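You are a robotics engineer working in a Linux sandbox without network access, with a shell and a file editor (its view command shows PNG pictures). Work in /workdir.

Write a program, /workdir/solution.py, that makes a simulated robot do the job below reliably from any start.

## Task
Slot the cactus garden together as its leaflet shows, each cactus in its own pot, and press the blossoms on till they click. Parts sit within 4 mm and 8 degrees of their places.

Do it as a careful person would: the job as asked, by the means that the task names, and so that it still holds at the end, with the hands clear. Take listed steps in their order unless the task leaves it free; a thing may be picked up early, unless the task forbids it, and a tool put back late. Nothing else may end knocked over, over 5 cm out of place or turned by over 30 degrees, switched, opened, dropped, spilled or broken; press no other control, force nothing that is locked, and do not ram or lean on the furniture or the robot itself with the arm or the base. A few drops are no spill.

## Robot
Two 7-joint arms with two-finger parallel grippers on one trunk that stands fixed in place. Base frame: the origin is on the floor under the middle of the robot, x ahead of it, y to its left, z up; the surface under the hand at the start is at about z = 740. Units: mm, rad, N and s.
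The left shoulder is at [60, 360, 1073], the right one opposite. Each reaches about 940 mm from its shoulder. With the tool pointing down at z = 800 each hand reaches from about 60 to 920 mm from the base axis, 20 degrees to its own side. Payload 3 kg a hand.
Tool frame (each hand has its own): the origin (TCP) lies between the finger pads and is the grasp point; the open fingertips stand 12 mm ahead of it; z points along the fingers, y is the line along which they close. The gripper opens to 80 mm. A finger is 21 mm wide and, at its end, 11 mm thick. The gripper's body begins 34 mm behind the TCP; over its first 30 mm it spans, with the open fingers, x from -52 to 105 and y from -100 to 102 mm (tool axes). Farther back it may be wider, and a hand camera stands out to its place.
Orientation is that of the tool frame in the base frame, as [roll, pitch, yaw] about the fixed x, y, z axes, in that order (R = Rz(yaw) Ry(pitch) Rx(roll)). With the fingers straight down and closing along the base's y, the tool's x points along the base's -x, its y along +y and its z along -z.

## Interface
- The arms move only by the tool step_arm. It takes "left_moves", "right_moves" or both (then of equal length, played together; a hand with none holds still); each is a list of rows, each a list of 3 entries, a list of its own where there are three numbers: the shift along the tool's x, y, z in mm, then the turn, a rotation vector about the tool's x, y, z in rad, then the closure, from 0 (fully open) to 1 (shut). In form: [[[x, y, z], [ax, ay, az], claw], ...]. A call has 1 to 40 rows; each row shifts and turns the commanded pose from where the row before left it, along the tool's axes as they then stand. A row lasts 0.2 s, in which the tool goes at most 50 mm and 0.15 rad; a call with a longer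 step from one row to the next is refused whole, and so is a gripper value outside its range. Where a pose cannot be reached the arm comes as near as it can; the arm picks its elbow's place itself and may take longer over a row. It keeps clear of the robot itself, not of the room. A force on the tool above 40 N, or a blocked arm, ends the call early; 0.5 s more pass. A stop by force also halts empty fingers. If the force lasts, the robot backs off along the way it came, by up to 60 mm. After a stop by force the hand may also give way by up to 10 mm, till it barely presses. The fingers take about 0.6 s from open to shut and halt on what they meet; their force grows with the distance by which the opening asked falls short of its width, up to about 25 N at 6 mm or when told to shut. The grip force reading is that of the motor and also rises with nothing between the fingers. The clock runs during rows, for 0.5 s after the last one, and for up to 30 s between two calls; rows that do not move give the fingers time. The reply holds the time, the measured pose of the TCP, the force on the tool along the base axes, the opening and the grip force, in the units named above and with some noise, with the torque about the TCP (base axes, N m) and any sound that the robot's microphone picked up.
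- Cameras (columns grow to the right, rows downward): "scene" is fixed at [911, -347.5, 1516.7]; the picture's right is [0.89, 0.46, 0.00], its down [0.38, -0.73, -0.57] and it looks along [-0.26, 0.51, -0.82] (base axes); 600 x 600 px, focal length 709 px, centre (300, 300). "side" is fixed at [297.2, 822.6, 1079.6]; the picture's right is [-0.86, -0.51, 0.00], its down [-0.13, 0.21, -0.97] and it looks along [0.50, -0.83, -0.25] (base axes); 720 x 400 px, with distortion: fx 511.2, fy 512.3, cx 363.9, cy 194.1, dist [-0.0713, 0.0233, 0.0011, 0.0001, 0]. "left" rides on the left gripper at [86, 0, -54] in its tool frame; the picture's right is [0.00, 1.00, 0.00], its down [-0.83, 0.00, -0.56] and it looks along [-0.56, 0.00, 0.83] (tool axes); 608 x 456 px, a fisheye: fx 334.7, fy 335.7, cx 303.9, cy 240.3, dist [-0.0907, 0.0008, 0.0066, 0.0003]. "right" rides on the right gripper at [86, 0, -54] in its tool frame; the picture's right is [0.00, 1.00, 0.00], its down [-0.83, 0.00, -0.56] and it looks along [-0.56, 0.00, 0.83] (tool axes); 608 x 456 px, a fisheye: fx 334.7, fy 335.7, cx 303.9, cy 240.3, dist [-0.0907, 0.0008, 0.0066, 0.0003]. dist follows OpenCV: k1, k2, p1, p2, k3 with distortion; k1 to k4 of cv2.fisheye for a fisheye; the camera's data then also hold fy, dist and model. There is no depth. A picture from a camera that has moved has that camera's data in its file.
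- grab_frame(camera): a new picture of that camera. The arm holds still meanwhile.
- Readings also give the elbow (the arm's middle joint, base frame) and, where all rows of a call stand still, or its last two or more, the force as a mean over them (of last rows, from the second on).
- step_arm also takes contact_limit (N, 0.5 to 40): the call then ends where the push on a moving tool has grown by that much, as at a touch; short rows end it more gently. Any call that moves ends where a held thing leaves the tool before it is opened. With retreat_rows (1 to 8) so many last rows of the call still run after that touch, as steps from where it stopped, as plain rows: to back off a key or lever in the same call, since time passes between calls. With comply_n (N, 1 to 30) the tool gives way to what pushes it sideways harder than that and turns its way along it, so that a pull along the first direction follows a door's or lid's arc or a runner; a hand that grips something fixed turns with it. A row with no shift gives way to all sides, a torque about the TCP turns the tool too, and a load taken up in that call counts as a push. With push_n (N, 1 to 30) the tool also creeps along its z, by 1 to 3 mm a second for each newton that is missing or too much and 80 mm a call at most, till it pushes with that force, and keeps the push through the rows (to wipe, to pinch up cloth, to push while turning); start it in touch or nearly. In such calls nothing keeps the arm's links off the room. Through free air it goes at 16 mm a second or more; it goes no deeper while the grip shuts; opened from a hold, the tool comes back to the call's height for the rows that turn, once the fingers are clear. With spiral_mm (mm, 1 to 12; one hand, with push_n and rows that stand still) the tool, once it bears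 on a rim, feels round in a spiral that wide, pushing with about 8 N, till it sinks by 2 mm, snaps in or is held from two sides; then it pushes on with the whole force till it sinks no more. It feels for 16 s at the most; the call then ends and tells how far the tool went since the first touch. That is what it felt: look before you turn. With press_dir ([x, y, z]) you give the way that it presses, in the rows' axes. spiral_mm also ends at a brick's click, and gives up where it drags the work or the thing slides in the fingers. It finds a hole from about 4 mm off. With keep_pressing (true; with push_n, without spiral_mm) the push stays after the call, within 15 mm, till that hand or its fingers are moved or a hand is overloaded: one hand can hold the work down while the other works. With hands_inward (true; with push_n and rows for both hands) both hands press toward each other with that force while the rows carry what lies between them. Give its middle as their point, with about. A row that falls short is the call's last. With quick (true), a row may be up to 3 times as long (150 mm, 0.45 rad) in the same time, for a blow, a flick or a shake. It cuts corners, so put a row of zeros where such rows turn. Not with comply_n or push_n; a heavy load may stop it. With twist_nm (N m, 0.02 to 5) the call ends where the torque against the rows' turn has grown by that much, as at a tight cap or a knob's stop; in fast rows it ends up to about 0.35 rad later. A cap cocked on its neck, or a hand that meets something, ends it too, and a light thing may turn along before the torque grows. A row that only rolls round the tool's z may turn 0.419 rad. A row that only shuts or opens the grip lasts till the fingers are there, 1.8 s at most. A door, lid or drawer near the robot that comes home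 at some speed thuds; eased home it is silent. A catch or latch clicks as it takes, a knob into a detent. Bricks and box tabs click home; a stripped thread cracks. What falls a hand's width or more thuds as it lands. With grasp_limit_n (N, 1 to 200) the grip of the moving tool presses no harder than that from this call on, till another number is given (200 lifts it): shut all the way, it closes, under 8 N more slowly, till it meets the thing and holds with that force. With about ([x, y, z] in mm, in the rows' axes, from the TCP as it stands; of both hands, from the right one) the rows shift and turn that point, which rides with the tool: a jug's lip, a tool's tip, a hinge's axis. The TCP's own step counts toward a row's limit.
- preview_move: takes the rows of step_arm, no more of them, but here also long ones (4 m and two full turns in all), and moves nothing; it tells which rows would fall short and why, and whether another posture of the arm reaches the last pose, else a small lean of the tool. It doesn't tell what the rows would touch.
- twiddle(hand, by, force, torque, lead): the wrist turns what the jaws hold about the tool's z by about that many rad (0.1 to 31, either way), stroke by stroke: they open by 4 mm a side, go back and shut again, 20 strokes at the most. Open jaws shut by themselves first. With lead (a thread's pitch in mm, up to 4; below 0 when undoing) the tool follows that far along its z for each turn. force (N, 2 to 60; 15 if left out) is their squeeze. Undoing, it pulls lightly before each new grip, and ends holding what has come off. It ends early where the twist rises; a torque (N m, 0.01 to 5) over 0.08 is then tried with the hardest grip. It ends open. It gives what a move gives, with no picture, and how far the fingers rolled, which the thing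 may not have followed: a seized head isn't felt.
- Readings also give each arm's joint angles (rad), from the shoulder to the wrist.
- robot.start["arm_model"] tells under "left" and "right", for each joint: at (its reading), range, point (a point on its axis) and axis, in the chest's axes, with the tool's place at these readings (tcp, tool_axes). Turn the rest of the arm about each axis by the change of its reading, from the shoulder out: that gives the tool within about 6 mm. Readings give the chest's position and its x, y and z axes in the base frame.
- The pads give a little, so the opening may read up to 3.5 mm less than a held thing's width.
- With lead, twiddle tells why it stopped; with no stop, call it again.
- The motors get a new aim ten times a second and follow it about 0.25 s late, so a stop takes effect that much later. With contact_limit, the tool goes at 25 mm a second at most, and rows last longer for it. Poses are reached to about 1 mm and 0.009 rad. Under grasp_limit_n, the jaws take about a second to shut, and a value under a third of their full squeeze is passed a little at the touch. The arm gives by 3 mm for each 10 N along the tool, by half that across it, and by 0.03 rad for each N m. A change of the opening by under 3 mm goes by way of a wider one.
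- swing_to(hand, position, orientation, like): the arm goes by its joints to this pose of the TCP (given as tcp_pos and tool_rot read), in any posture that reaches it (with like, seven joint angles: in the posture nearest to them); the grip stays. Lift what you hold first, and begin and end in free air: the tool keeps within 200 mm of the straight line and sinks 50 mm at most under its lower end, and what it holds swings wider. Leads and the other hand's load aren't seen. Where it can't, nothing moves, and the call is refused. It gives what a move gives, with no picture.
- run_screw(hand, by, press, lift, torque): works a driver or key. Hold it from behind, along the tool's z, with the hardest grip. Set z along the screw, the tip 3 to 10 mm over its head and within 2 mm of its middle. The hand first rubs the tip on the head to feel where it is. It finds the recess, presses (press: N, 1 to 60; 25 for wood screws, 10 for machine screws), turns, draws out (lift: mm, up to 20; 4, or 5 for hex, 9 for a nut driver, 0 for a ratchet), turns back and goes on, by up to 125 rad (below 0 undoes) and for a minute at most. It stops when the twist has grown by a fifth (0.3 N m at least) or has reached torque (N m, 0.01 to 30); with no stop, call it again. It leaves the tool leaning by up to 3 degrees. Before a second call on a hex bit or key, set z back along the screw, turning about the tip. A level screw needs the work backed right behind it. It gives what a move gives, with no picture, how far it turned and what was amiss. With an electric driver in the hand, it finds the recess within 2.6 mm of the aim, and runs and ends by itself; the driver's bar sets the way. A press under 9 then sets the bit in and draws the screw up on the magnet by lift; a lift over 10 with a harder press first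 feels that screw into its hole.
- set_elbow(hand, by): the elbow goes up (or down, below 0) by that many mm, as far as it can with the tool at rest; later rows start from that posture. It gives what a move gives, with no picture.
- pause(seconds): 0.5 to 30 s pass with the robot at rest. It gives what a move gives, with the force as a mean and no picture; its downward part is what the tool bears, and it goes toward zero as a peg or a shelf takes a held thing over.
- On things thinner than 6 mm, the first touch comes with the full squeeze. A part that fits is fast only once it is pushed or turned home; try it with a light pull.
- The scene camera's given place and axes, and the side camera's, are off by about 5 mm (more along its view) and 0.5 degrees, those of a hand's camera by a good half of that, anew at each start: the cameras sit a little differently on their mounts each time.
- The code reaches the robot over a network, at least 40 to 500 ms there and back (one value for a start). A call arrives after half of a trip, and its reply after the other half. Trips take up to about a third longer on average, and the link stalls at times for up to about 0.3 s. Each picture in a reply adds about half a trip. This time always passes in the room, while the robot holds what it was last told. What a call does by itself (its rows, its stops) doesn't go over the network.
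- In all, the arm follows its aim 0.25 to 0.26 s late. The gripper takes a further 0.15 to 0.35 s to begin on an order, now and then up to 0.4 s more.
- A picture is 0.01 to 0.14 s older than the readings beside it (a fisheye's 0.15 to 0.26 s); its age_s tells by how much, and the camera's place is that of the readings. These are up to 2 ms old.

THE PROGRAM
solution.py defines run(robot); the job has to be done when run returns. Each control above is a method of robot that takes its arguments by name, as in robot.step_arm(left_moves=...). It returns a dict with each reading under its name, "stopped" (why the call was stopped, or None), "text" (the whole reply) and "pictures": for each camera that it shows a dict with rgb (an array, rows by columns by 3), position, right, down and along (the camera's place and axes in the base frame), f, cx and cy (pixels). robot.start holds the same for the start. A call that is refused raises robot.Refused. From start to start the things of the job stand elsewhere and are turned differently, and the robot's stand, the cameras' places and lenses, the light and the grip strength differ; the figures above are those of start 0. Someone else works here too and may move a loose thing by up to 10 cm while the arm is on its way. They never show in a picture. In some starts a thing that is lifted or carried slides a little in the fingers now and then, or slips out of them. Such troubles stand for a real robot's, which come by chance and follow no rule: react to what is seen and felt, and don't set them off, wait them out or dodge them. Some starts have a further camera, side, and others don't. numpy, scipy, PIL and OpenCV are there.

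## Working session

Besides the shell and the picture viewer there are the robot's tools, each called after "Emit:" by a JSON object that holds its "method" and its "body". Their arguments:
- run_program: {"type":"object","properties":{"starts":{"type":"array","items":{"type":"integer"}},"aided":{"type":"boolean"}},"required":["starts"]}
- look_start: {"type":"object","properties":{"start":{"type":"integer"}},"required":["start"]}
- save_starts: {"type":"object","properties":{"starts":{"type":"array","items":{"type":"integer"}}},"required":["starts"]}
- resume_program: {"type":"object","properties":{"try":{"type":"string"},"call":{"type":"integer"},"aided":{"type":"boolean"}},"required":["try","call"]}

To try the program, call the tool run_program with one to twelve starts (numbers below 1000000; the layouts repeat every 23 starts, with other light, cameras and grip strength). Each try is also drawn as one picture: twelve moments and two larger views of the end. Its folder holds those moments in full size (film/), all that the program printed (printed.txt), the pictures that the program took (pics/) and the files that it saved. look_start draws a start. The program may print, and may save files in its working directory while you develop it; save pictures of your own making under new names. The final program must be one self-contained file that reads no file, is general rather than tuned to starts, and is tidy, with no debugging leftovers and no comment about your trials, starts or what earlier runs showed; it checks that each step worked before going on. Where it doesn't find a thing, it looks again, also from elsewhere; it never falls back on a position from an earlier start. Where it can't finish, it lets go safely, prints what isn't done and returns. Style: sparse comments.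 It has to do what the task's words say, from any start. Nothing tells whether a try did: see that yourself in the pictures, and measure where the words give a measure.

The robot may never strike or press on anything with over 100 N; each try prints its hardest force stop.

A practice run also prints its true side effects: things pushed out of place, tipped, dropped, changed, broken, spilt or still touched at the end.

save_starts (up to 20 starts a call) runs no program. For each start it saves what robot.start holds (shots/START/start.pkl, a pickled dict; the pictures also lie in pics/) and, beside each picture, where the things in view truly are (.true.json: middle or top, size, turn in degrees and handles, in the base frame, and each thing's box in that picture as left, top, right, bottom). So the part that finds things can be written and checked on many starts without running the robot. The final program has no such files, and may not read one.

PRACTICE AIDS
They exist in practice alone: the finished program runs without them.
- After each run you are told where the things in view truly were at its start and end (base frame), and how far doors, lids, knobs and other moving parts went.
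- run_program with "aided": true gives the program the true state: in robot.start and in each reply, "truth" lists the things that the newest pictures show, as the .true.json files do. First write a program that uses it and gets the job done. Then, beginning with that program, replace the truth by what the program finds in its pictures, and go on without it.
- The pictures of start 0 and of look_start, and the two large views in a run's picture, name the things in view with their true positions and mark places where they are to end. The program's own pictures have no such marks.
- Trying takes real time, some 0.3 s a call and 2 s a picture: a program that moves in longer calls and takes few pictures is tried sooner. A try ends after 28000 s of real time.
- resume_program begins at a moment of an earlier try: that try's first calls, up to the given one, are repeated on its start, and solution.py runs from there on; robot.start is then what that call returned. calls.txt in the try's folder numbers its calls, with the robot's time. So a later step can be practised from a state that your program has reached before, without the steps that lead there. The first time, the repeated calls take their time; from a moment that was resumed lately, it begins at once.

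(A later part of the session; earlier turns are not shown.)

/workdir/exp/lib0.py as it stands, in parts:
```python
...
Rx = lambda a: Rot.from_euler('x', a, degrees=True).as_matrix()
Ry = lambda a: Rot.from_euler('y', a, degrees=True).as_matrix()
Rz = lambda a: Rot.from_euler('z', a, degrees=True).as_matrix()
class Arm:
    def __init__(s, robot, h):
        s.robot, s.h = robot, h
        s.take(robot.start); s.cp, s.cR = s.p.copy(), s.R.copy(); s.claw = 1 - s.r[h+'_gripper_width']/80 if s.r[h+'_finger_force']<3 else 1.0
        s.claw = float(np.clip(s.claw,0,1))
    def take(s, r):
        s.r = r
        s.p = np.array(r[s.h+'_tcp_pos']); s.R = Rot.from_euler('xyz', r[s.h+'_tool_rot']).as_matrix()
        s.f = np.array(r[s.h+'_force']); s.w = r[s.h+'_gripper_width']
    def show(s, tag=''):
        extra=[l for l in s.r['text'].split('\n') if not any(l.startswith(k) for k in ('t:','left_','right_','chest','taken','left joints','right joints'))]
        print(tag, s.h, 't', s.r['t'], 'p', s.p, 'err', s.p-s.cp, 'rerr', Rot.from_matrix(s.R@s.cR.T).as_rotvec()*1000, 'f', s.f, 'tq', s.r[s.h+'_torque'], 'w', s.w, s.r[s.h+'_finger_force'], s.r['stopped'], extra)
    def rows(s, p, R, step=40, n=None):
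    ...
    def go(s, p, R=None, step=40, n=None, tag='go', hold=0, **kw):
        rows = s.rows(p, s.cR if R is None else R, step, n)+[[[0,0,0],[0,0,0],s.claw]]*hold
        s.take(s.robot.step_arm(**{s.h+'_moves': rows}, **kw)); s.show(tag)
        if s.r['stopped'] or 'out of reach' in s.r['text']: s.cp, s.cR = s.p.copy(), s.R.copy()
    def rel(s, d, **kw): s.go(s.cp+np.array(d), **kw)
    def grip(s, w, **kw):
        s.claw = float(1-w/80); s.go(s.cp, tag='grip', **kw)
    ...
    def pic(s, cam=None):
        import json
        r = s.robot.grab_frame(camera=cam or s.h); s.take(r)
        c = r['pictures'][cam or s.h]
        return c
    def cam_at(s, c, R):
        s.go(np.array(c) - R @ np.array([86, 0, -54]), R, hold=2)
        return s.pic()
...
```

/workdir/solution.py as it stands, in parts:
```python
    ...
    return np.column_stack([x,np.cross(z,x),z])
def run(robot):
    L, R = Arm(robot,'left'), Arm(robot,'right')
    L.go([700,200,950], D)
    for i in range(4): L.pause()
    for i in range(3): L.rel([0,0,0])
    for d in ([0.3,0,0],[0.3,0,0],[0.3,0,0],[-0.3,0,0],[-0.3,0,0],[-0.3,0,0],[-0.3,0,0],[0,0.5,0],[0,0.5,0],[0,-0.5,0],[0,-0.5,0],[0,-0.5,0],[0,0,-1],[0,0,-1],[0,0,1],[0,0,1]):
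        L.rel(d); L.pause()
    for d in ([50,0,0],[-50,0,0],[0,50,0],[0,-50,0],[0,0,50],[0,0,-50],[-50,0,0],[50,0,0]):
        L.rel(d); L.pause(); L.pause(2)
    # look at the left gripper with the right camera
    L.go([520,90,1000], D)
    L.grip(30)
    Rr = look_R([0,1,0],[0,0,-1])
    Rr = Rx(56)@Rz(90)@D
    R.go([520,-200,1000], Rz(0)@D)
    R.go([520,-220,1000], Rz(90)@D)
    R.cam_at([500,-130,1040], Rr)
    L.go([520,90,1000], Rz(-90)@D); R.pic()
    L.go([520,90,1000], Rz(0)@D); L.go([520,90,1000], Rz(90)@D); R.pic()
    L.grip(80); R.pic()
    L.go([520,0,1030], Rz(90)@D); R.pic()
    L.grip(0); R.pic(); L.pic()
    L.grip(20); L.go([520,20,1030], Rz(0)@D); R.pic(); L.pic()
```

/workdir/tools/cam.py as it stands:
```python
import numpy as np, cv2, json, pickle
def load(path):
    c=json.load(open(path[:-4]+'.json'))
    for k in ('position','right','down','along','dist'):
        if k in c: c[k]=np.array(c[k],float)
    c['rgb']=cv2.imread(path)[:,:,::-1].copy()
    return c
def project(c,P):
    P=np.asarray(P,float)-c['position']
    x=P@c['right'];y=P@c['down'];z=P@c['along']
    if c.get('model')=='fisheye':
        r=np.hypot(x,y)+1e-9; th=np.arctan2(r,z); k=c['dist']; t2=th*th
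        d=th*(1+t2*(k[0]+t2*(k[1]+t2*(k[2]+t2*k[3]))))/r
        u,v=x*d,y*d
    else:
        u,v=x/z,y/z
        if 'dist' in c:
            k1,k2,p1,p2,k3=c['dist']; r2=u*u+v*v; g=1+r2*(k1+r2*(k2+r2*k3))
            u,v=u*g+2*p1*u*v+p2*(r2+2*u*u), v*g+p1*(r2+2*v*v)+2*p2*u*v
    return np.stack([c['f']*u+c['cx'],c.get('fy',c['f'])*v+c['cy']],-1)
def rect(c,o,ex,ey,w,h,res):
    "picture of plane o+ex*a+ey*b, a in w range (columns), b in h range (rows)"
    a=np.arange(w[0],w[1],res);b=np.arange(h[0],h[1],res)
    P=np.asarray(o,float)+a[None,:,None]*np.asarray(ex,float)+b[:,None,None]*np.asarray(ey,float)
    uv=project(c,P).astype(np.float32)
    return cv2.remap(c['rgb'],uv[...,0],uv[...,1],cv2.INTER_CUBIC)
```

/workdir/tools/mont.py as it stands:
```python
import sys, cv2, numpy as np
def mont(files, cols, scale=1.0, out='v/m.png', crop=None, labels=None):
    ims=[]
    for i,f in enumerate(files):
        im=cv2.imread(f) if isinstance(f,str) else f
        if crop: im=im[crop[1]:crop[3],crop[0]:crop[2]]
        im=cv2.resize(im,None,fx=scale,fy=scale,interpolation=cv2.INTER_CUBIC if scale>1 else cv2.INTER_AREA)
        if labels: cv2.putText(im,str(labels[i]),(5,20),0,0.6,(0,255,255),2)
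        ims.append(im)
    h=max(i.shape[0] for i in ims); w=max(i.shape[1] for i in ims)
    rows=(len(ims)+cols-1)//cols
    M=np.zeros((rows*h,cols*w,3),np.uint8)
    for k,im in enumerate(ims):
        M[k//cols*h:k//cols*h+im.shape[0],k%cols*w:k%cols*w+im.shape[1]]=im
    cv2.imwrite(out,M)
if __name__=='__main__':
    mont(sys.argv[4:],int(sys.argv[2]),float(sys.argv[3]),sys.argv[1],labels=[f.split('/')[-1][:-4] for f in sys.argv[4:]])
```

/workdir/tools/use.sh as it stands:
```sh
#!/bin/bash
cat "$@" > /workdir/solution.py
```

```bash
cd /workdir; cut -c1-110 runs/004_start0/printed.txt | head -64
```

```text
go left t 1.8 p [698.3 198.6 949. ] err [-1.7 -1.4 -1. ] rerr [-0.6   4.    1.59] f [-0.3  0.2  0.4] tq [0.03,
pause left t 2.9 p [698.1 198.6 948.8] err [-1.9 -1.4 -1.2] rerr [0.59 0.   0.59] f [0.4 0.2 0.1] tq [0.02, -0
pause left t 3.9 p [698.1 198.6 948.8] err [-1.9 -1.4 -1.2] rerr [0.59 0.   0.59] f [-0.3 -0.6 -0.2] tq [-0.04
pause left t 5.0 p [698.1 198.6 948.8] err [-1.9 -1.4 -1.2] rerr [0.59 0.   0.59] f [-0.7 -0.3  0. ] tq [0.0, 
pause left t 6.1 p [698.1 198.6 948.8] err [-1.9 -1.4 -1.2] rerr [0.59 0.   0.59] f [ 0.2 -0.1  0.6] tq [0.04,
go left t 6.8 p [698.1 198.6 948.8] err [-1.9 -1.4 -1.2] rerr [0.59 0.   0.59] f [-0.2  0.1 -0.2] tq [-0.02, 0
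go left t 7.6 p [698.1 198.6 948.8] err [-1.9 -1.4 -1.2] rerr [0.59 0.   0.59] f [-0.1  0.5  0.1] tq [0.0, 0.0
go left t 8.4 p [698.1 198.6 948.8] err [-1.9 -1.4 -1.2] rerr [0.59 0.   0.59] f [-0.3  0.1  1.4] tq [-0.02, 0
go left t 9.2 p [698.9 199.  949.6] err [-1.4 -1.  -0.4] rerr [0.59 0.   0.59] f [0.4 0.7 0.3] tq [0.0, 0.03, 
pause left t 10.2 p [698.9 199.  949.6] err [-1.4 -1.  -0.4] rerr [0.59 0.   0.59] f [-0.1  0.2  0.2] tq [-0.0
go left t 11.0 p [701.3 199.4 948.7] err [ 0.7 -0.6 -1.3] rerr [0.59 0.   0.59] f [ 0.2  0.4 -0.2] tq [0.02, 0
pause left t 12.1 p [701.2 199.4 948.7] err [ 0.6 -0.6 -1.3] rerr [0.59 0.   0.59] f [-0.4 -0.1 -0.3] tq [-0.0
go left t 12.8 p [701.2 199.3 948.7] err [ 0.3 -0.7 -1.3] rerr [0.59 0.   0.59] f [-0.7  0.8  0.1] tq [0.04, 0
pause left t 13.9 p [701.2 199.4 948.7] err [ 0.3 -0.6 -1.3] rerr [0.59 0.   0.59] f [ 0.1 -0.7  0.3] tq [0.01
go left t 14.7 p [701.2 199.3 948.7] err [ 0.6 -0.7 -1.3] rerr [0.59 0.   0.59] f [ 0.  -0.9  0.7] tq [-0.01, 
pause left t 15.7 p [701.2 199.3 948.7] err [ 0.6 -0.7 -1.3] rerr [0.59 0.   0.59] f [-0.3  0.2  0.5] tq [0.03
go left t 16.5 p [701.2 199.4 948.7] err [ 0.9 -0.6 -1.3] rerr [0.59 0.   0.59] f [-0.4  0.6  0.4] tq [0.0, -0
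pause left t 17.6 p [701.2 199.3 948.7] err [ 0.9 -0.7 -1.3] rerr [0.59 0.   0.59] f [ 0.7  0.4 -0.5] tq [-0.0
go left t 18.3 p [701.2 199.4 948.7] err [ 1.2 -0.6 -1.3] rerr [0.59 0.   0.59] f [ 1.2 -0.4  0.9] tq [-0.01, 
pause left t 19.5 p [701.2 199.3 948.7] err [ 1.2 -0.7 -1.3] rerr [0.59 0.   0.59] f [0.  0.3 0.6] tq [0.03, 0
go left t 20.3 p [701.2 199.4 948.7] err [ 1.5 -0.6 -1.3] rerr [0.59 0.   0.59] f [0.  0.4 0.3] tq [0.01, -0.0
pause left t 21.3 p [701.2 199.4 948.7] err [ 1.5 -0.6 -1.3] rerr [0.59 0.   0.59] f [0.  0.2 0.2] tq [0.01, -
go left t 22.1 p [699.  200.2 949. ] err [-0.7 -0.3 -1. ] rerr [0.59 0.   0.59] f [0.2 1.1 0.3] tq [0.02, 0.01
pause left t 23.2 p [698.9 200.1 949. ] err [-0.8 -0.4 -1. ] rerr [0.59 0.   0.59] f [ 0.6 -0.1 -0.6] tq [-0.0
go left t 23.9 p [698.9 200.1 949. ] err [-0.8 -0.9 -1. ] rerr [0.59 0.   0.59] f [-0.3  0.3  0. ] tq [0.01, 0
pause left t 25.0 p [698.9 200.1 949. ] err [-0.8 -0.9 -1. ] rerr [0.59 0.   0.59] f [-0.9 -0.6 -1.6] tq [0.03
go left t 25.8 p [698.9 200.1 949. ] err [-0.8 -0.4 -1. ] rerr [0.59 0.   0.59] f [ 0.3 -0.2  0.7] tq [-0.01, 
pause left t 26.8 p [699.  200.1 949. ] err [-0.7 -0.4 -1. ] rerr [0.59 0.   0.59] f [0.2 0.1 0.4] tq [-0.03, 
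go left t 27.6 p [698.5 197.9 949.3] err [-1.2 -2.1 -0.7] rerr [0.59 0.   0.59] f [0.3 0.3 0.2] tq [0.01, -0.0
pause left t 28.7 p [698.5 198.  949.3] err [-1.2 -2.  -0.7] rerr [0.59 0.   0.59] f [ 0.1  0.6 -0.9] tq [-0.0
go left t 29.4 p [698.5 197.9 949.3] err [-1.2 -1.6 -0.7] rerr [0.59 0.   0.59] f [0.7 0.1 0.4] tq [0.04, 0.0,
pause left t 30.5 p [698.5 197.9 949.3] err [-1.2 -1.6 -0.7] rerr [0.59 0.   0.59] f [ 0.6 -0.5 -0.2] tq [-0.0
go left t 31.3 p [697.3 198.6 947.9] err [-2.4 -0.9 -1.1] rerr [0.59 0.   0.59] f [ 0.   0.1 -1. ] tq [0.02, -
pause left t 32.4 p [697.4 198.6 947.9] err [-2.3 -0.9 -1.1] rerr [0.59 0.   0.59] f [-0.2  0.4 -0.7] tq [-0.0
go left t 33.1 p [700.4 198.9 947.2] err [ 0.7 -0.6 -0.8] rerr [0.59 0.   0.59] f [-0.4  0.1  0.6] tq [-0.02, 
pause left t 34.2 p [700.5 198.8 947.4] err [ 0.8 -0.7 -0.6] rerr [0.59 0.   0.59] f [-0.3 -0.7  0.4] tq [0.01
go left t 35.0 p [699.  199.9 948.1] err [-0.7  0.4 -0.9] rerr [0.59 0.   0.59] f [-0.8  0.2 -0.7] tq [-0.01, 
pause left t 36.0 p [699.  199.9 948. ] err [-0.7  0.4 -1. ] rerr [0.59 0.   0.59] f [ 0.4 -1.2 -0.4] tq [0.03
go left t 36.8 p [699.5 198.4 949.5] err [-0.2 -1.1 -0.5] rerr [0.59 0.   0.59] f [ 1.3 -0.4  1.3] tq [0.02, 0
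pause left t 37.9 p [699.5 198.4 949.4] err [-0.2 -1.1 -0.6] rerr [0.59 0.   0.59] f [ 0.   0.3 -0.2] tq [-0.0
go left t 38.8 p [749.4 197.  947.2] err [-0.3 -2.5 -2.8] rerr [0.59 2.   0.59] f [-0.1  0.1  0.5] tq [-0.01, 
pause left t 39.9 p [749.6 197.1 947.6] err [-0.1 -2.4 -2.4] rerr [0.59 0.   0.59] f [-0.1  0.7  0.5] tq [0.02
pause left t 42.5 p [749.6 197.1 947.5] err [-0.1 -2.4 -2.5] rerr [0.59 0.   0.59] f [-0.4 -0.3  0.3] tq [0.02
go left t 43.4 p [699.5 198.1 948. ] err [-0.2 -1.4 -2. ] rerr [ 0.59 -1.    0.59] f [ 0.6 -1.1 -0.9] tq [0.01
pause left t 44.5 p [699.8 198.1 948.2] err [ 0.1 -1.4 -1.8] rerr [0.59 0.   0.59] f [ 0.7 -0.5  0.2] tq [0.0,
pause left t 47.1 p [699.7 198.1 948.2] err [ 0.  -1.4 -1.8] rerr [0.59 0.   0.59] f [ 0.4  0.1 -0.1] tq [0.0,
go left t 48.0 p [699.7 248.  950.5] err [ 0.  -1.5  0.5] rerr [-1.59 -0.    0.59] f [-0.5 -0.2 -0.6] tq [0.02
pause left t 49.1 p [700.  248.7 948.1] err [ 0.3 -0.8 -1.9] rerr [0.59 0.   0.59] f [-0.1  0.   0.7] tq [0.04
pause left t 51.6 p [700.  248.6 948.2] err [ 0.3 -0.9 -1.8] rerr [0.59 0.   0.59] f [0.3 1.1 0.3] tq [0.02, 0
go left t 52.6 p [700.5 198.7 949.5] err [ 0.8 -0.8 -0.5] rerr [1.59 0.   2.59] f [-0.2  0.4  0.3] tq [-0.01, 
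pause left t 53.7 p [700.3 198.3 949.7] err [ 0.6 -1.2 -0.3] rerr [0.59 0.   0.59] f [ 0.  -0.1 -0.8] tq [0.0,
pause left t 56.2 p [700.3 198.3 949.7] err [ 0.6 -1.2 -0.3] rerr [0.59 0.   0.59] f [-0.2  0.   0.7] tq [-0.0
go left t 57.2 p [700.3 198.2 998.6] err [ 0.6 -1.3 -1.4] rerr [0.59 0.   0.59] f [ 0.4 -0.3 -0.1] tq [0.0, -0
pause left t 58.3 p [700.  198.1 998.9] err [ 0.3 -1.4 -1.1] rerr [0.59 0.   0.59] f [-0.4  1.   0. ] tq [0.01
pause left t 60.8 p [700.  198.1 999. ] err [ 0.3 -1.4 -1. ] rerr [0.59 0.   0.59] f [ 0.1 -0.6 -0.2] tq [0.0,
go left t 61.8 p [698.3 197.6 949.9] err [-1.4 -1.9 -0.1] rerr [0.59 0.   0.59] f [ 0.   0.2 -0.4] tq [0.0, 0.
pause left t 63.0 p [698.6 197.9 949.8] err [-1.1 -1.6 -0.2] rerr [0.59 0.   0.59] f [-0.6  0.6  0.3] tq [0.01
pause left t 65.5 p [698.6 197.9 949.7] err [-1.1 -1.6 -0.3] rerr [0.59 0.   0.59] f [ 0.2 -0.3 -0.4] tq [-0.0
go left t 66.5 p [649.3 197.1 947.8] err [-0.4 -2.4 -2.2] rerr [ 0.59 -1.    0.59] f [-0.1 -0.1 -0.4] tq [0.0,
pause left t 67.6 p [649.2 197.3 948. ] err [-0.5 -2.2 -2. ] rerr [0.59 0.   0.59] f [-0.5  0.  -0.3] tq [0.02
pause left t 70.2 p [649.2 197.3 948. ] err [-0.5 -2.2 -2. ] rerr [0.59 0.   0.59] f [-0.5  0.3  0.3] tq [-0.0
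go left t 71.1 p [700.6 199.1 950.5] err [ 0.9 -0.4  0.5] rerr [0.59 2.   0.59] f [-0.1  0.4 -0.1] tq [0.01, 0
pause left t 72.2 p [700.3 198.9 950.4] err [ 0.6 -0.6  0.4] rerr [0.59 0.   0.59] f [-1.  -0.6 -0.2] tq [-0.0
pause left t 74.7 p [700.3 198.9 950.4] err [ 0.6 -0.6  0.4] rerr [0.59 0.   0.59] f [-0.2  1.1  0.8] tq [-0.0
```

```bash
cd /workdir; python3 - <<'E'
s=open('exp/lib0.py').read()
s=s.replace("r = s.robot.grab_frame(camera=cam or s.h); s.take(r)","r = s.robot.grab_frame(camera=cam or s.h)")
s=s.replace("s.r['stopped'], extra)","s.r['stopped'], extra, s.r[s.h+'_joint angles'] if VERB else '')")
s=s.replace("class Arm:","VERB=False\nclass Arm:")
open('exp/lib0.py','w').write(s)
E
cat > exp/e1.py <<'E'
VERB=True
def run(robot):
    L, R = Arm(robot,'left'), Arm(robot,'right')
    L.go([705,135,870], D, hold=3)
    r=robot.grab_frame(camera='left'); print({k:v for k,v in r.items() if k!='pictures' and k!='truth'})
    for d in [[0.3,0,0]]*6+[[-0.3,0,0]]*6+[[0,0.5,0]]*4+[[0,-0.5,0]]*4+[[0,0,-1]]*3+[[0,0,1]]*3+[[10,0,0],[-10,0,0],[0,10,0],[0,-10,0]]:
        L.rel(d,hold=2); L.pic()
    for d in [[0.3,0,0]]*6+[[0,0.5,0]]*4:
        L.rel(d,hold=2,contact_limit=10); L.pic()
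    global VERB
    VERB=False
    L.go([520,90,1000], D)
    L.grip(30)
    Rr = Rx(56)@Rz(90)@D
    R.go([520,-200,1000], Rz(0)@D)
    R.go([520,-220,1000], Rz(90)@D)
    R.cam_at([500,-170,1040], Rr)
    L.go([520,90,1000], Rz(-90)@D); R.pic()
    L.go([520,90,1000], Rz(0)@D); L.go([520,110,1000], Rz(90)@D); R.pic()
    L.grip(80); R.pic()
    L.grip(0); R.pic(); L.pic()
E
sed -i 's/^    global VERB$//; s/^def run(robot):/def run(robot):\n    global VERB/' exp/e1.py; tools/use.sh exp/lib0.py exp/e1.py
```

```text
(no output)
```

Emit:
{"method": "run_program", "body": {"starts": [0]}}

```text
start 0: the program ran to its end; ended at 77 s after 98 calls; force stops 0; side effects: none; picture: runs/005_start0/film.png
truly, at the start (base frame, mm): garden base middle [705.0, 135.0, 748.0], turned -90.0 degrees; picket fence middle [616.0, 134.0, 780.0], turned -90.0 degrees; yellow sign middle [590.0, 358.0, 768.0], turned -80.0 degrees; blue pot middle [807.0, 73.0, 756.0], turned -85.0 degrees; broad round cactus half middle [638.0, 367.0, 789.0], turned -80.0 degrees; pegged round cactus half middle [730.0, -37.0, 793.0], turned 2.0 degrees; orange pot middle [804.0, 232.0, 756.0], turned -100.0 degrees; broad tall cactus half middle [766.0, 389.0, 801.0], turned -80.0 degrees; pegged tall cactus half middle [733.0, -118.0, 806.0], turned 2.0 degrees; cream pot middle [843.0, -128.0, 756.0], turned 11.0 degrees; broad paddle cactus half middle [702.0, 378.0, 793.0], turned -80.0 degrees; pegged paddle cactus half middle [732.0, -79.0, 796.0], turned 2.0 degrees; pink blossom middle [655.0, -41.0, 769.0], turned 2.0 degrees; pink blossom middle [658.0, -121.0, 769.0], turned 2.0 degrees; pink blossom middle [620.0, -83.0, 769.0], turned 2.0 degrees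; fence block middle [616.0, 134.0, 748.0], turned -90.0 degrees
truly, at the end (base frame, mm): garden base middle [705.0, 135.0, 748.0], turned -90.0 degrees; picket fence middle [616.0, 134.0, 780.0], turned -90.0 degrees; yellow sign middle [590.0, 358.0, 768.0], turned -80.0 degrees; blue pot middle [807.0, 73.0, 756.0], turned -85.0 degrees; broad round cactus half middle [638.0, 367.0, 789.0], turned -80.0 degrees; pegged round cactus half middle [730.0, -37.0, 793.0], turned 2.0 degrees; orange pot middle [804.0, 232.0, 756.0], turned -100.0 degrees; broad tall cactus half middle [766.0, 389.0, 801.0], turned -80.0 degrees; pegged tall cactus half middle [733.0, -118.0, 806.0], turned 2.0 degrees; cream pot middle [843.0, -128.0, 756.0], turned 11.0 degrees; broad paddle cactus half middle [702.0, 378.0, 793.0], turned -80.0 degrees; pegged paddle cactus half middle [732.0, -79.0, 796.0], turned 2.0 degrees; pink blossom middle [655.0, -41.0, 769.0], turned 2.0 degrees; pink blossom middle [658.0, -121.0, 769.0], turned 2.0 degrees; pink blossom middle [620.0, -83.0, 769.0], turned 2.0 degrees; fence block middle [616.0, 134.0, 748.0], turned -90.0 degrees
0.01, 0.0, -0.03] w 80.1 0.1 None [] [0.25, 0.656, 0.101, 1.656, -0.082, 0.833, 0.386]
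go left t 48.4 p [705.1 135.2 869.2] err [-1.7  0.2 -0.8] rerr [-0.59 -1.    0.59] f [-0.8  1.   0.7] tq [0.05, 0.01, -0.02] w 80.1 0.1 None [] [0.25, 0.656, 0.101, 1.656, -0.082, 0.833, 0.386]
go left t 49.7 p [705.1 135.2 869.2] err [-1.7 -0.3 -0.8] rerr [-0.59 -1.    0.59] f [-0.4  0.8 -0.9] tq [-0.02, 0.0, 0.0] w 80.1 0.1 None [] [0.25, 0.656, 0.101, 1.656, -0.082, 0.833, 0.386]
go left t 51.0 p [704.1 134.1 868.4] err [-2.7 -1.9 -1.6] rerr [-0.59 -1.    0.59] f [ 0.3 -0.2  0.7] tq [-0.01, 0.02, -0.01] w 80.1 0.1 None [] [0.25, 0.654, 0.101, 1.662, -0.082, 0.831, 0.384]
go left t 52.2 p [704.1 134.1 868.3] err [-2.7 -2.4 -1.7] rerr [-0.59 -1.    0.59] f [0.  0.1 0.1] tq [-0.02, 0.0, 0.0] w 80.1 0.1 None [] [0.25, 0.654, 0.101, 1.662, -0.082, 0.831, 0.384]
go left t 53.5 p [705.3 136.  868.1] err [-1.5 -1.  -1.9] rerr [-0.59 -1.    0.59] f [-0.2  0.2  0.1] tq [0.02, -0.04, -0.02] w 80.1 0.2 None [] [0.248, 0.653, 0.099, 1.662, -0.082, 0.831, 0.382]
go left t 55.5 p [ 519.3   86.5 1000.2] err [-0.7 -3.5  0.2] rerr [-0.59 -3.    0.59] f [ 0.5 -0.7 -0.3] tq [0.0, 0.01, -0.01] w 80.1 0.0 None [] 
grip left t 57.3 p [ 519.6   86.5 1000. ] err [-0.4 -3.5  0. ] rerr [-0.59 -1.    0.59] f [-0.3  0.3  0. ] tq [0.0, -0.01, 0.02] w 29.9 0.0 None [] 
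go right t 58.4 p [ 520.2 -199.6 1001.1] err [0.2 0.4 1.1] rerr [ 1.59 -0.   -0.59] f [ 0.4 -0.6 -1. ] tq [-0.03, -0.01, -0.01] w 80.0 0.0 None [] 
go right t 61.6 p [ 519.9 -220.7 1001. ] err [-0.1 -0.7  1. ] rerr [4.  1.6 1.8] f [-0.3 -0.8  0.4] tq [-0.02, 0.02, 0.0] w 80.0 0.0 None [] 
go right t 64.2 p [ 500.1  -76.8 1081.2] err [0.1  0.34 0.1 ] rerr [-0.38 -4.25 -2.5 ] f [ 0.4 -0.4  0.1] tq [0.0, -0.02, 0.01] w 80.0 0.0 None [] 
go left t 67.5 p [ 520.5   89.  1000. ] err [ 0.5 -1.   0. ] rerr [2.   3.59 1.21] f [ 0.   0.1 -0.8] tq [0.0, 0.02, 0.03] w 29.9 0.1 None [] 
go left t 70.7 p [520.5  89.  999.6] err [ 0.5 -1.  -0.4] rerr [-1.58 -3.    5.59] f [-1.   1.  -0.1] tq [-0.01, 0.0, -0.03] w 29.9 0.1 None [] 
go left t 73.9 p [519.4 108.6 999.3] err [-0.6 -1.4 -0.7] rerr [-0.   -2.59 -0.2 ] f [0.6 0.  0.1] tq [0.01, 0.0, 0.0] w 29.9 0.1 None [] 
grip left t 75.4 p [519.6 108.4 999.4] err [-0.4 -1.6 -0.6] rerr [-0.   -2.59 -2.2 ] f [-0.5  0.1 -1. ] tq [0.01, 0.0, 0.0] w 79.6 0.0 None [] 
grip left t 76.8 p [519.6 108.4 999.4] err [-0.4 -1.6 -0.6] rerr [-0.   -2.59 -2.2 ] f [0.3 1.1 0.4] tq [0.03, 0.0, 0.02] w 0.0 18.0 None []
```

```bash
cd /workdir; sed -n 2p runs/005_start0/printed.txt; python3 - <<'E'
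import sys,glob; sys.path.insert(0,'tools')
from cam import *
from scipy.optimize import least_squares
from scipy.ndimage import map_coordinates
np.set_printoptions(precision=2,suppress=True,linewidth=200)
fs=sorted(glob.glob('runs/005_start0/pics/*_left.png'))[1:]
lines=[l for l in open('runs/005_start0/printed.txt') if l.startswith('go left')]
c0=load(fs[0])
g=lambda c: cv2.GaussianBlur(c['rgb'].astype(np.float32).mean(2),(0,0),1.5)
X,Y=np.meshgrid(np.arange(655,755,1.),np.arange(20,250,1.))
P=np.stack([X,Y,0*X+756],-1).reshape(-1,3)
def samp(G,c,d):
    uv=project(c,P-d); v=map_coordinates(G,[uv[:,1],uv[:,0]],order=1); return v/v.mean()
ref=samp(g(c0),c0,np.zeros(3))
for f,l in zip(fs[:41],lines):
    c=load(f);G=g(c)
    r=least_squares(lambda d:samp(G,c,d)-ref,np.zeros(3),diff_step=None,x_scale=1,loss='soft_l1',f_scale=0.05,jac=lambda d:np.stack([(samp(G,c,d+e*0.1)-samp(G,c,d-e*0.1))/0.2 for e in np.eye(3)],1))
    print(f[-12:-9],l[l.index('p ['):l.index('rerr')],'reported move',c['position']-c0['position'],'residual',r.x, l[l.rindex('['):].strip())
E
```

```text
{'stopped': None, 'text': 'taken', 'taken': ''}
002 p [702.6 133.9 868.8] err [-2.4 -1.1 -1.2]  reported move [0. 0. 0.] residual [0. 0. 0.] [0.251, 0.646, 0.103, 1.674, -0.084, 0.826, 0.389]
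004 p [704.  133.4 869.3] err [-1.3 -1.6 -0.7]  reported move [ 1.5 -0.9 -0.2] residual [-0.67  1.29  0.28] [0.25, 0.648, 0.103, 1.67, -0.084, 0.827, 0.387]
007 p [704.2 134.3 869.4] err [-1.4 -0.7 -0.6]  reported move [ 1.1  0.8 -0.5] residual [ 0.6  -1.13 -0.24] [0.25, 0.651, 0.101, 1.667, -0.084, 0.827, 0.387]
009 p [704.6 134.3 869.5] err [-1.3 -0.7 -0.5]  reported move [ 1.5  0.8 -0.4] residual [ 0.67 -1.1  -0.14] [0.25, 0.653, 0.101, 1.663, -0.084, 0.829, 0.387]
011 p [704.7 134.4 869.5] err [-1.5 -0.6 -0.5]  reported move [ 1.6  0.9 -0.4] residual [ 0.58 -1.15 -0.17] [0.25, 0.653, 0.101, 1.663, -0.084, 0.829, 0.387]
013 p [706.1 133.8 867.9] err [-0.4 -1.2 -2.1]  reported move [ 2.5  0.1 -0.1] residual [ 0.5   0.18 -0.55] [0.25, 0.654, 0.101, 1.662, -0.084, 0.831, 0.386]
016 p [706.1 133.7 867.9] err [-0.7 -1.3 -2.1]  reported move [ 2.5  0.1 -0.1] residual [ 0.53  0.16 -0.48] [0.25, 0.654, 0.101, 1.662, -0.084, 0.831, 0.386]
018 p [706.1 133.7 867.9] err [-0.4 -1.3 -2.1]  reported move [ 2.5  0.1 -0.1] residual [ 0.52  0.15 -0.49] [0.25, 0.654, 0.101, 1.662, -0.084, 0.831, 0.386]
020 p [706.1 133.7 867.9] err [-0.1 -1.3 -2.1]  reported move [ 2.5  0.1 -0.1] residual [ 0.53  0.15 -0.49] [0.25, 0.654, 0.101, 1.662, -0.084, 0.831, 0.386]
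022 p [706.1 133.7 867.9] err [ 0.2 -1.3 -2.1]  reported move [ 2.5  0.1 -0.1] residual [ 0.53  0.16 -0.49] [0.25, 0.654, 0.101, 1.662, -0.084, 0.831, 0.386]
025 p [705.1 132.5 867.9] err [-0.5 -2.5 -2.1]  reported move [ 1.5  0.5 -0.5] residual [ 0.74 -0.63  0.1 ] [0.25, 0.653, 0.101, 1.665, -0.084, 0.829, 0.387]
027 p [705.  132.6 867.8] err [-0.3 -2.4 -2.2]  reported move [ 1.5  0.5 -0.5] residual [ 0.73 -0.6  -0.01] [0.25, 0.653, 0.101, 1.665, -0.084, 0.829, 0.387]
029 p [705.  132.6 867.8] err [ 0.  -2.4 -2.2]  reported move [ 1.5  0.5 -0.5] residual [ 0.73 -0.59 -0.04] [0.25, 0.653, 0.101, 1.665, -0.084, 0.829, 0.387]
031 p [705.  132.6 867.8] err [ 0.  -2.9 -2.2]  reported move [ 1.5  0.4 -0.5] residual [ 0.75 -0.51  0.  ] [0.25, 0.653, 0.101, 1.665, -0.084, 0.829, 0.387]
034 p [704.2 134.3 869.3] err [-0.8 -1.7 -0.7]  reported move [ 2.   1.5 -0.8] residual [-0.18 -0.51  0.3 ] [0.25, 0.651, 0.101, 1.669, -0.084, 0.827, 0.386]
036 p [704.2 134.3 869.2] err [-0.8 -2.2 -0.8]  reported move [ 2.   1.5 -0.9] residual [-0.16 -0.54  0.35] [0.25, 0.651, 0.101, 1.669, -0.084, 0.827, 0.386]
038 p [705. 136. 869.] err [ 0. -1. -1.]  reported move [ 2.   1.9 -0.8] residual [0.12 0.54 0.23] [0.246, 0.649, 0.101, 1.669, -0.084, 0.827, 0.384]
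040 p [704.6 133.2 868.9] err [-0.4 -3.3 -1.1]  reported move [ 1.6  1.8 -0.7] residual [-0.03 -0.73 -0.03] [0.25, 0.651, 0.101, 1.669, -0.084, 0.827, 0.386]
043 p [704.6 133.2 868.9] err [-0.4 -2.8 -1.1]  reported move [ 1.6  1.8 -0.7] residual [-0.04 -0.72 -0.01] [0.25, 0.651, 0.101, 1.669, -0.084, 0.827, 0.386]
045 p [704.6 133.2 868.9] err [-0.4 -2.3 -1.1]  reported move [ 1.6  1.8 -0.7] residual [-0.03 -0.71 -0.04] [0.25, 0.651, 0.101, 1.669, -0.084, 0.827, 0.386]
047 p [704. 134. 868.] err [-1. -1. -2.]  reported move [ 0.5  0.2 -0.8] residual [1.41 0.25 0.07] [0.25, 0.653, 0.101, 1.665, -0.084, 0.829, 0.387]
049 p [704.9 133.8 868.3] err [-0.1 -1.2 -0.7]  reported move [ 1.3  0.7 -1.7] residual [ 0.78 -0.9   0.25] [0.25, 0.654, 0.101, 1.665, -0.084, 0.827, 0.387]
052 p [704.2 133.2 866.7] err [-0.8 -1.8 -1.3]  reported move [ 1.8  0.9 -3.1] residual [ 0.37 -1.07  0.58] [0.25, 0.656, 0.101, 1.665, -0.084, 0.826, 0.387]
054 p [704.  133.7 865.9] err [-1.  -1.3 -1.1]  reported move [ 1.6 -1.1 -3.2] residual [ 0.54  1.2  -0.18] [0.25, 0.658, 0.101, 1.665, -0.084, 0.824, 0.387]
056 p [703.5 134.1 866. ] err [-1.5 -0.9 -2. ]  reported move [ 2.1  0.7 -3.9] residual [-0.04 -0.44  1.35] [0.25, 0.656, 0.101, 1.665, -0.084, 0.826, 0.387]
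058 p [704.3 133.3 867.2] err [-0.7 -1.7 -1.8]  reported move [ 1.5  1.5 -1.6] residual [ 0.51 -1.49  0.1 ] [0.25, 0.654, 0.101, 1.665, -0.084, 0.827, 0.387]
061 p [704.3 133.4 868.8] err [-0.7 -1.6 -1.2]  reported move [ 2.   0.2 -1.8] residual [0.18 0.05 1.29] [0.25, 0.653, 0.101, 1.665, -0.084, 0.829, 0.387]
063 p [714.1 132.9 869.2] err [-0.9 -2.1 -0.8]  reported move [11.   2.   0.4] residual [ 0.64 -1.78 -0.55] [0.248, 0.679, 0.099, 1.618, -0.084, 0.85, 0.38]
065 p [703.4 134.  869.6] err [-1.6 -1.  -0.4]  reported move [1.  0.7 0.1] residual [ 0.79 -0.38  0.17] [0.25, 0.649, 0.101, 1.667, -0.084, 0.829, 0.387]
067 p [705.1 142.7 869.2] err [ 0.1 -2.3 -0.8]  reported move [ 1.7 10.3 -0.1] residual [ 0.58 -0.83  0.22] [0.237, 0.642, 0.099, 1.681, -0.08, 0.822, 0.374]
070 p [704.3 134.  869.7] err [-0.7 -1.  -0.3]  reported move [ 1.3  0.2 -0.4] residual [-0.05 -0.2   0.01] [0.251, 0.649, 0.101, 1.667, -0.082, 0.829, 0.387]
072 p [704.3 134.  869.8] err [-1.  -1.  -0.2]  reported move [ 1.3  0.2 -0.4] residual [ 0.   -0.23  0.17] [0.251, 0.649, 0.101, 1.667, -0.082, 0.829, 0.387]
074 p [705.2 133.2 869.8] err [-0.4 -1.8 -0.2]  reported move [ 1.5  0.4 -0.4] residual [ 1.31 -0.85  0.06] [0.251, 0.654, 0.101, 1.66, -0.084, 0.831, 0.387]
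076 p [705.3 133.2 869.8] err [-0.6 -1.8 -0.2]  reported move [ 1.6  0.4 -0.4] residual [ 1.28 -0.84  0.16] [0.251, 0.654, 0.101, 1.66, -0.082, 0.831, 0.387]
079 p [705.2 133.2 869.8] err [-1.  -1.8 -0.2]  reported move [ 1.6  0.4 -0.4] residual [ 1.26 -0.84  0.17] [0.251, 0.654, 0.101, 1.66, -0.082, 0.831, 0.387]
081 p [705.1 135.2 869.2] err [-1.4  0.2 -0.8]  reported move [3.4 0.8 0.3] residual [ 0.1  -0.63 -0.78] [0.25, 0.656, 0.101, 1.656, -0.082, 0.833, 0.386]
083 p [705.1 135.2 869.2] err [-1.7  0.2 -0.8]  reported move [3.4 0.8 0.3] residual [ 0.1  -0.65 -0.76] [0.25, 0.656, 0.101, 1.656, -0.082, 0.833, 0.386]
085 p [705.1 135.2 869.2] err [-1.7 -0.3 -0.8]  reported move [3.4 0.8 0.3] residual [ 0.11 -0.65 -0.76] [0.25, 0.656, 0.101, 1.656, -0.082, 0.833, 0.386]
088 p [704.1 134.1 868.4] err [-2.7 -1.9 -1.6]  reported move [2.1 1.7 0.4] residual [ 1.04 -0.67 -0.76] [0.25, 0.654, 0.101, 1.662, -0.082, 0.831, 0.384]
090 p [704.1 134.1 868.3] err [-2.7 -2.4 -1.7]  reported move [2.1 1.7 0.4] residual [ 1.03 -0.7  -0.81] [0.25, 0.654, 0.101, 1.662, -0.082, 0.831, 0.384]
092 p [705.3 136.  868.1] err [-1.5 -1.  -1.9]  reported move [3.9 2.7 0. ] residual [-0.32 -0.1  -0.37] [0.248, 0.653, 0.099, 1.662, -0.082, 0.831, 0.382]
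```

```bash
cd /workdir; ls runs/005_start0/pics/*.png | tail -7;  python3 tools/mont.py v/a.png 3 1.05 $(ls runs/005_start0/pics/*.png | tail -6)
```

```text
runs/005_start0/pics/092_left.png
runs/005_start0/pics/100_right.png
runs/005_start0/pics/102_right.png
runs/005_start0/pics/106_right.png
runs/005_start0/pics/108_right.png
runs/005_start0/pics/111_right.png
runs/005_start0/pics/112_left.png
```

View /workdir/v/a.png

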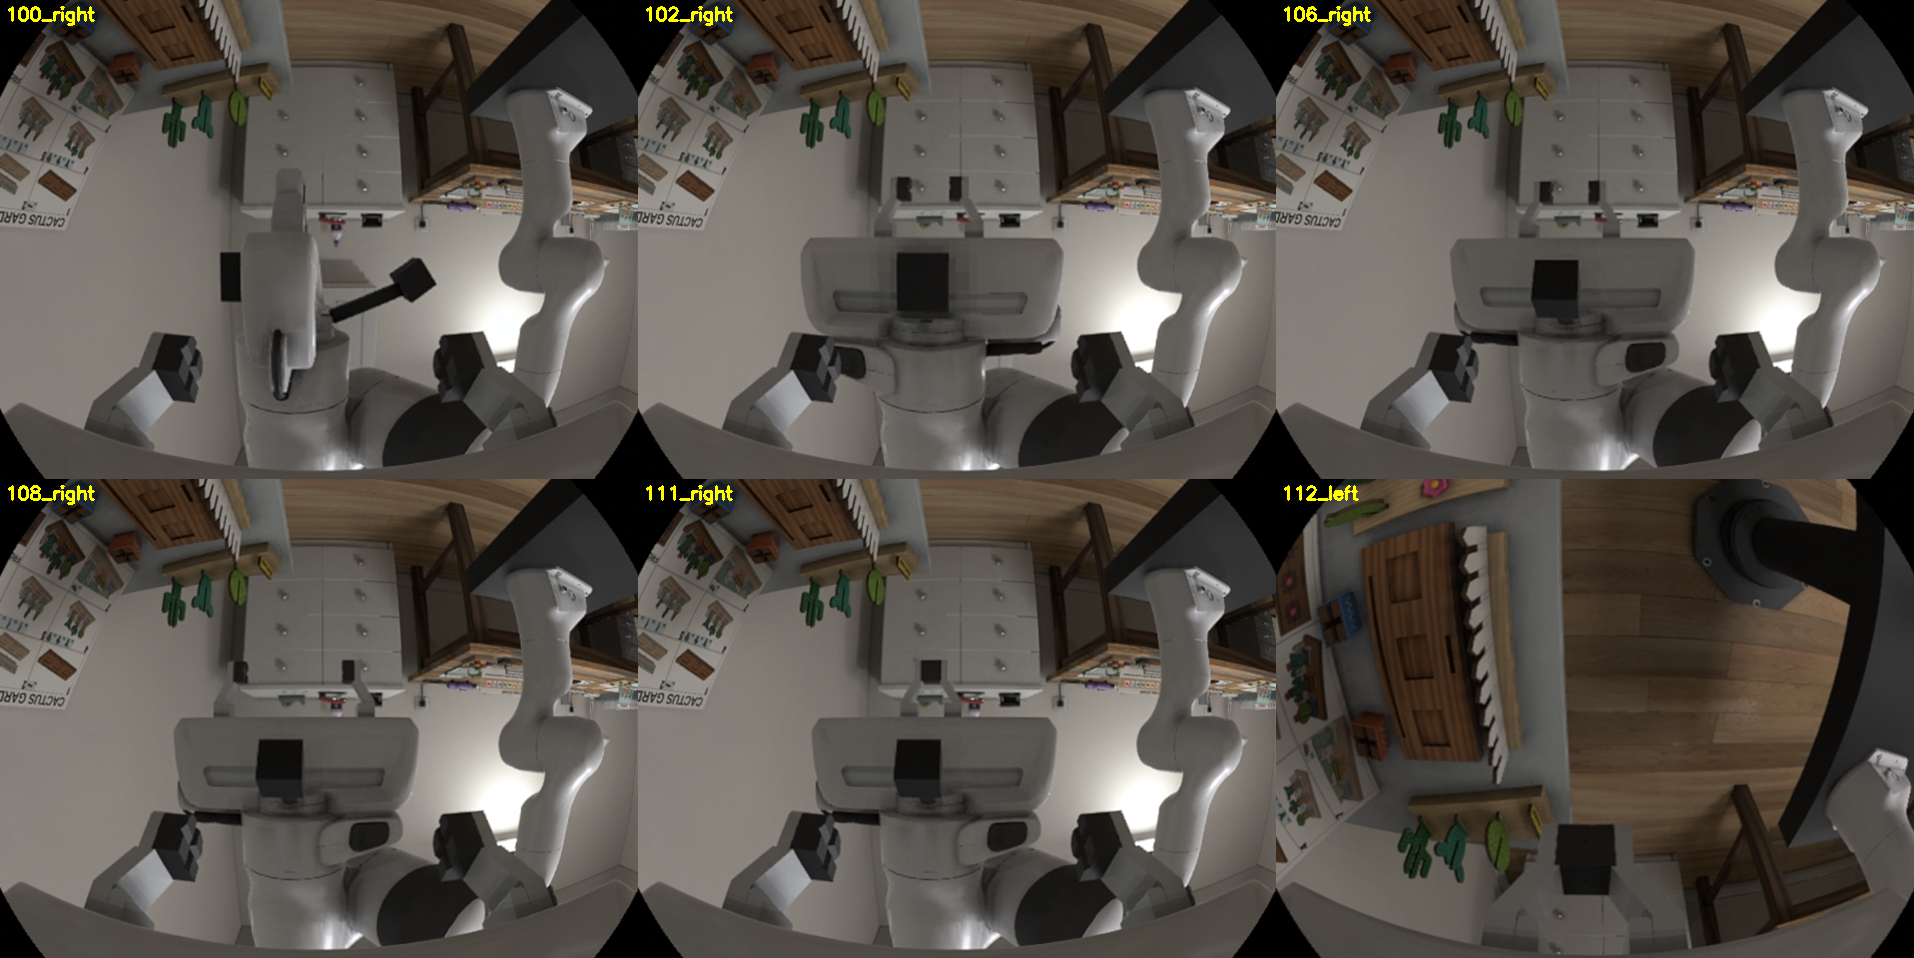

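```bash
cd /workdir; cat >> tools/cam.py <<'E'
def grid(im,w,h,res,step=10,lab=2,col=(0,255,255),gain=1.0):
    im=np.clip(im[:,:,::-1].astype(np.float32)*gain,0,255).astype(np.uint8).copy()
    ov=im.copy()
    for a in np.arange(np.ceil(w[0]/step)*step,w[1],step):
        x=int(round((a-w[0])/res)); cv2.line(ov,(x,0),(x,im.shape[0]),col,1)
    for b in np.arange(np.ceil(h[0]/step)*step,h[1],step):
        y=int(round((b-h[0])/res)); cv2.line(ov,(0,y),(im.shape[1],y),col,1)
    im=cv2.addWeighted(im,0.8,ov,0.2,0)
    for a in np.arange(np.ceil(w[0]/step/lab)*step*lab,w[1],step*lab):
        cv2.putText(im,'%g'%a,(int((a-w[0])/res)+2,12),0,0.4,col,1)
    for b in np.arange(np.ceil(h[0]/step/lab)*step*lab,h[1],step*lab):
        cv2.putText(im,'%g'%b,(2,int((b-h[0])/res)-2),0,0.4,col,1)
    return im
E
python3 - <<'E'
import sys,glob; sys.path.insert(0,'tools')
from cam import *
from mont import mont
d='runs/005_start0/pics/'
w=(-120,130);h=(-150,25);res=0.35
a=grid(rect(load(d+'100_right.png'),[520,87,1000],[-1,0,0],[0,0,-1],w,h,res),w,h,res,gain=1.5)
b=grid(rect(load(d+'102_right.png'),[520,89,1000],[-1,0,0],[0,0,-1],w,h,res),w,h,res,gain=1.5)
mont([a,b],2,1,'v/a.png')
E
```

```text
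(no output)
```

View /workdir/v/a.png

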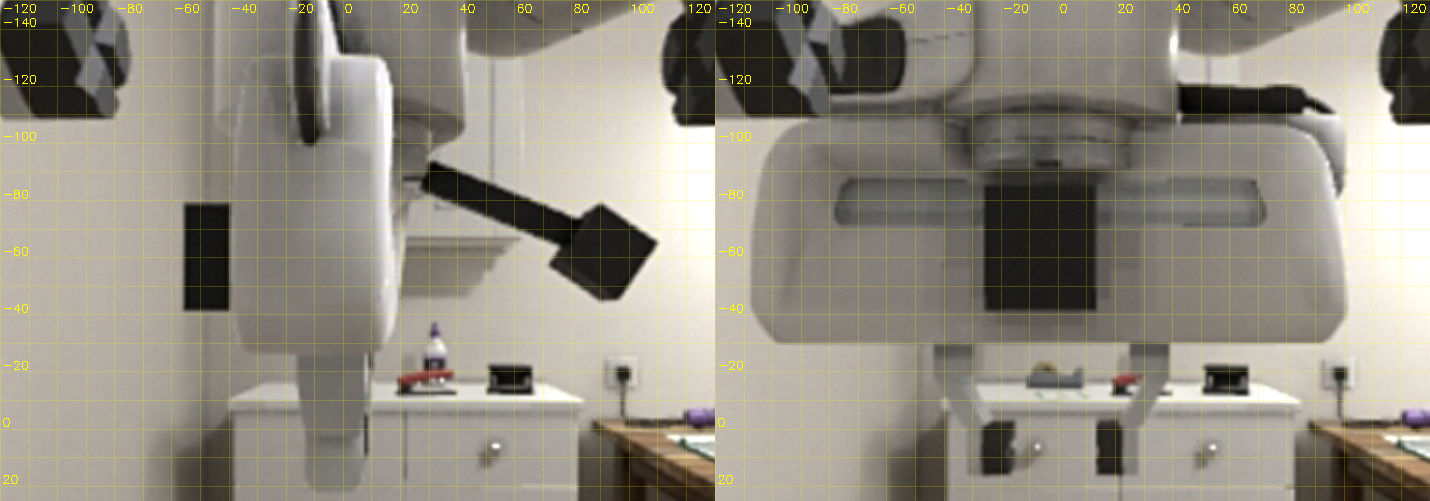

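```bash
cd /workdir; cat > exp/e2.py <<'E'
def run(robot):
    L, R = Arm(robot,'left'), Arm(robot,'right')
    T={}
    for t in robot.start['truth']: T.setdefault(t['name'],[]).append(t)
    C=lambda n,i=0: np.array(T[n][i]['centre'])
    # top views with the camera looking straight down
    Rd=Ry(34.4)@D
    R.go([520,-330,1060],D)
    L.go([640,135,980],Rd)
    for c in ([705,135,930],[705,135,880],[705,223,860],[705,47,860],[807,73,870],[804,232,870]):
        L.go(np.array(c)-Rd@np.array([86,0,-54])+[0,0,0],Rd,hold=2); L.pic()
    L.go([640,135,980],D)
    # showing camera: right hand looks along +y
    Rr = Rx(56)@Rz(90)@D
    R.go([520,-260,1040], Rz(90)@D)
    R.cam_at([500,-150,950], Rr)
    for n,top in (('broad tall cactus half',859),('broad paddle cactus half',842),('broad round cactus half',834),('yellow sign',783),('picket fence',814)):
        c=C(n); yaw=T[n][0]['yaw']
        G=Rz(yaw)@D
        L.go([c[0],c[1],980],G); L.grip(24)
        g=np.array([c[0],c[1],top-12])
        L.go(g+[0,0,40]); L.go(g,step=15,contact_limit=8); L.pic(); L.grip(0); L.rel([0,0,40],step=10); L.pic(); L.go([c[0],c[1],1000])
        h=(T[n][0]['size'][2])
        y=-20 if n!='picket fence' else 30
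        L.go([500,y,1010],D)
        L.go([500,y,950+h/2-12],D,hold=2); R.pic()
        L.go([500,y,1010],D)
        L.go([c[0],c[1],1000],G); L.go(g+[0,0,25]); L.go(g,step=4,contact_limit=5); L.grip(24); L.go([c[0],c[1],980])
E
tools/use.sh exp/lib0.py exp/e2.py
```

```text
(no output)
```

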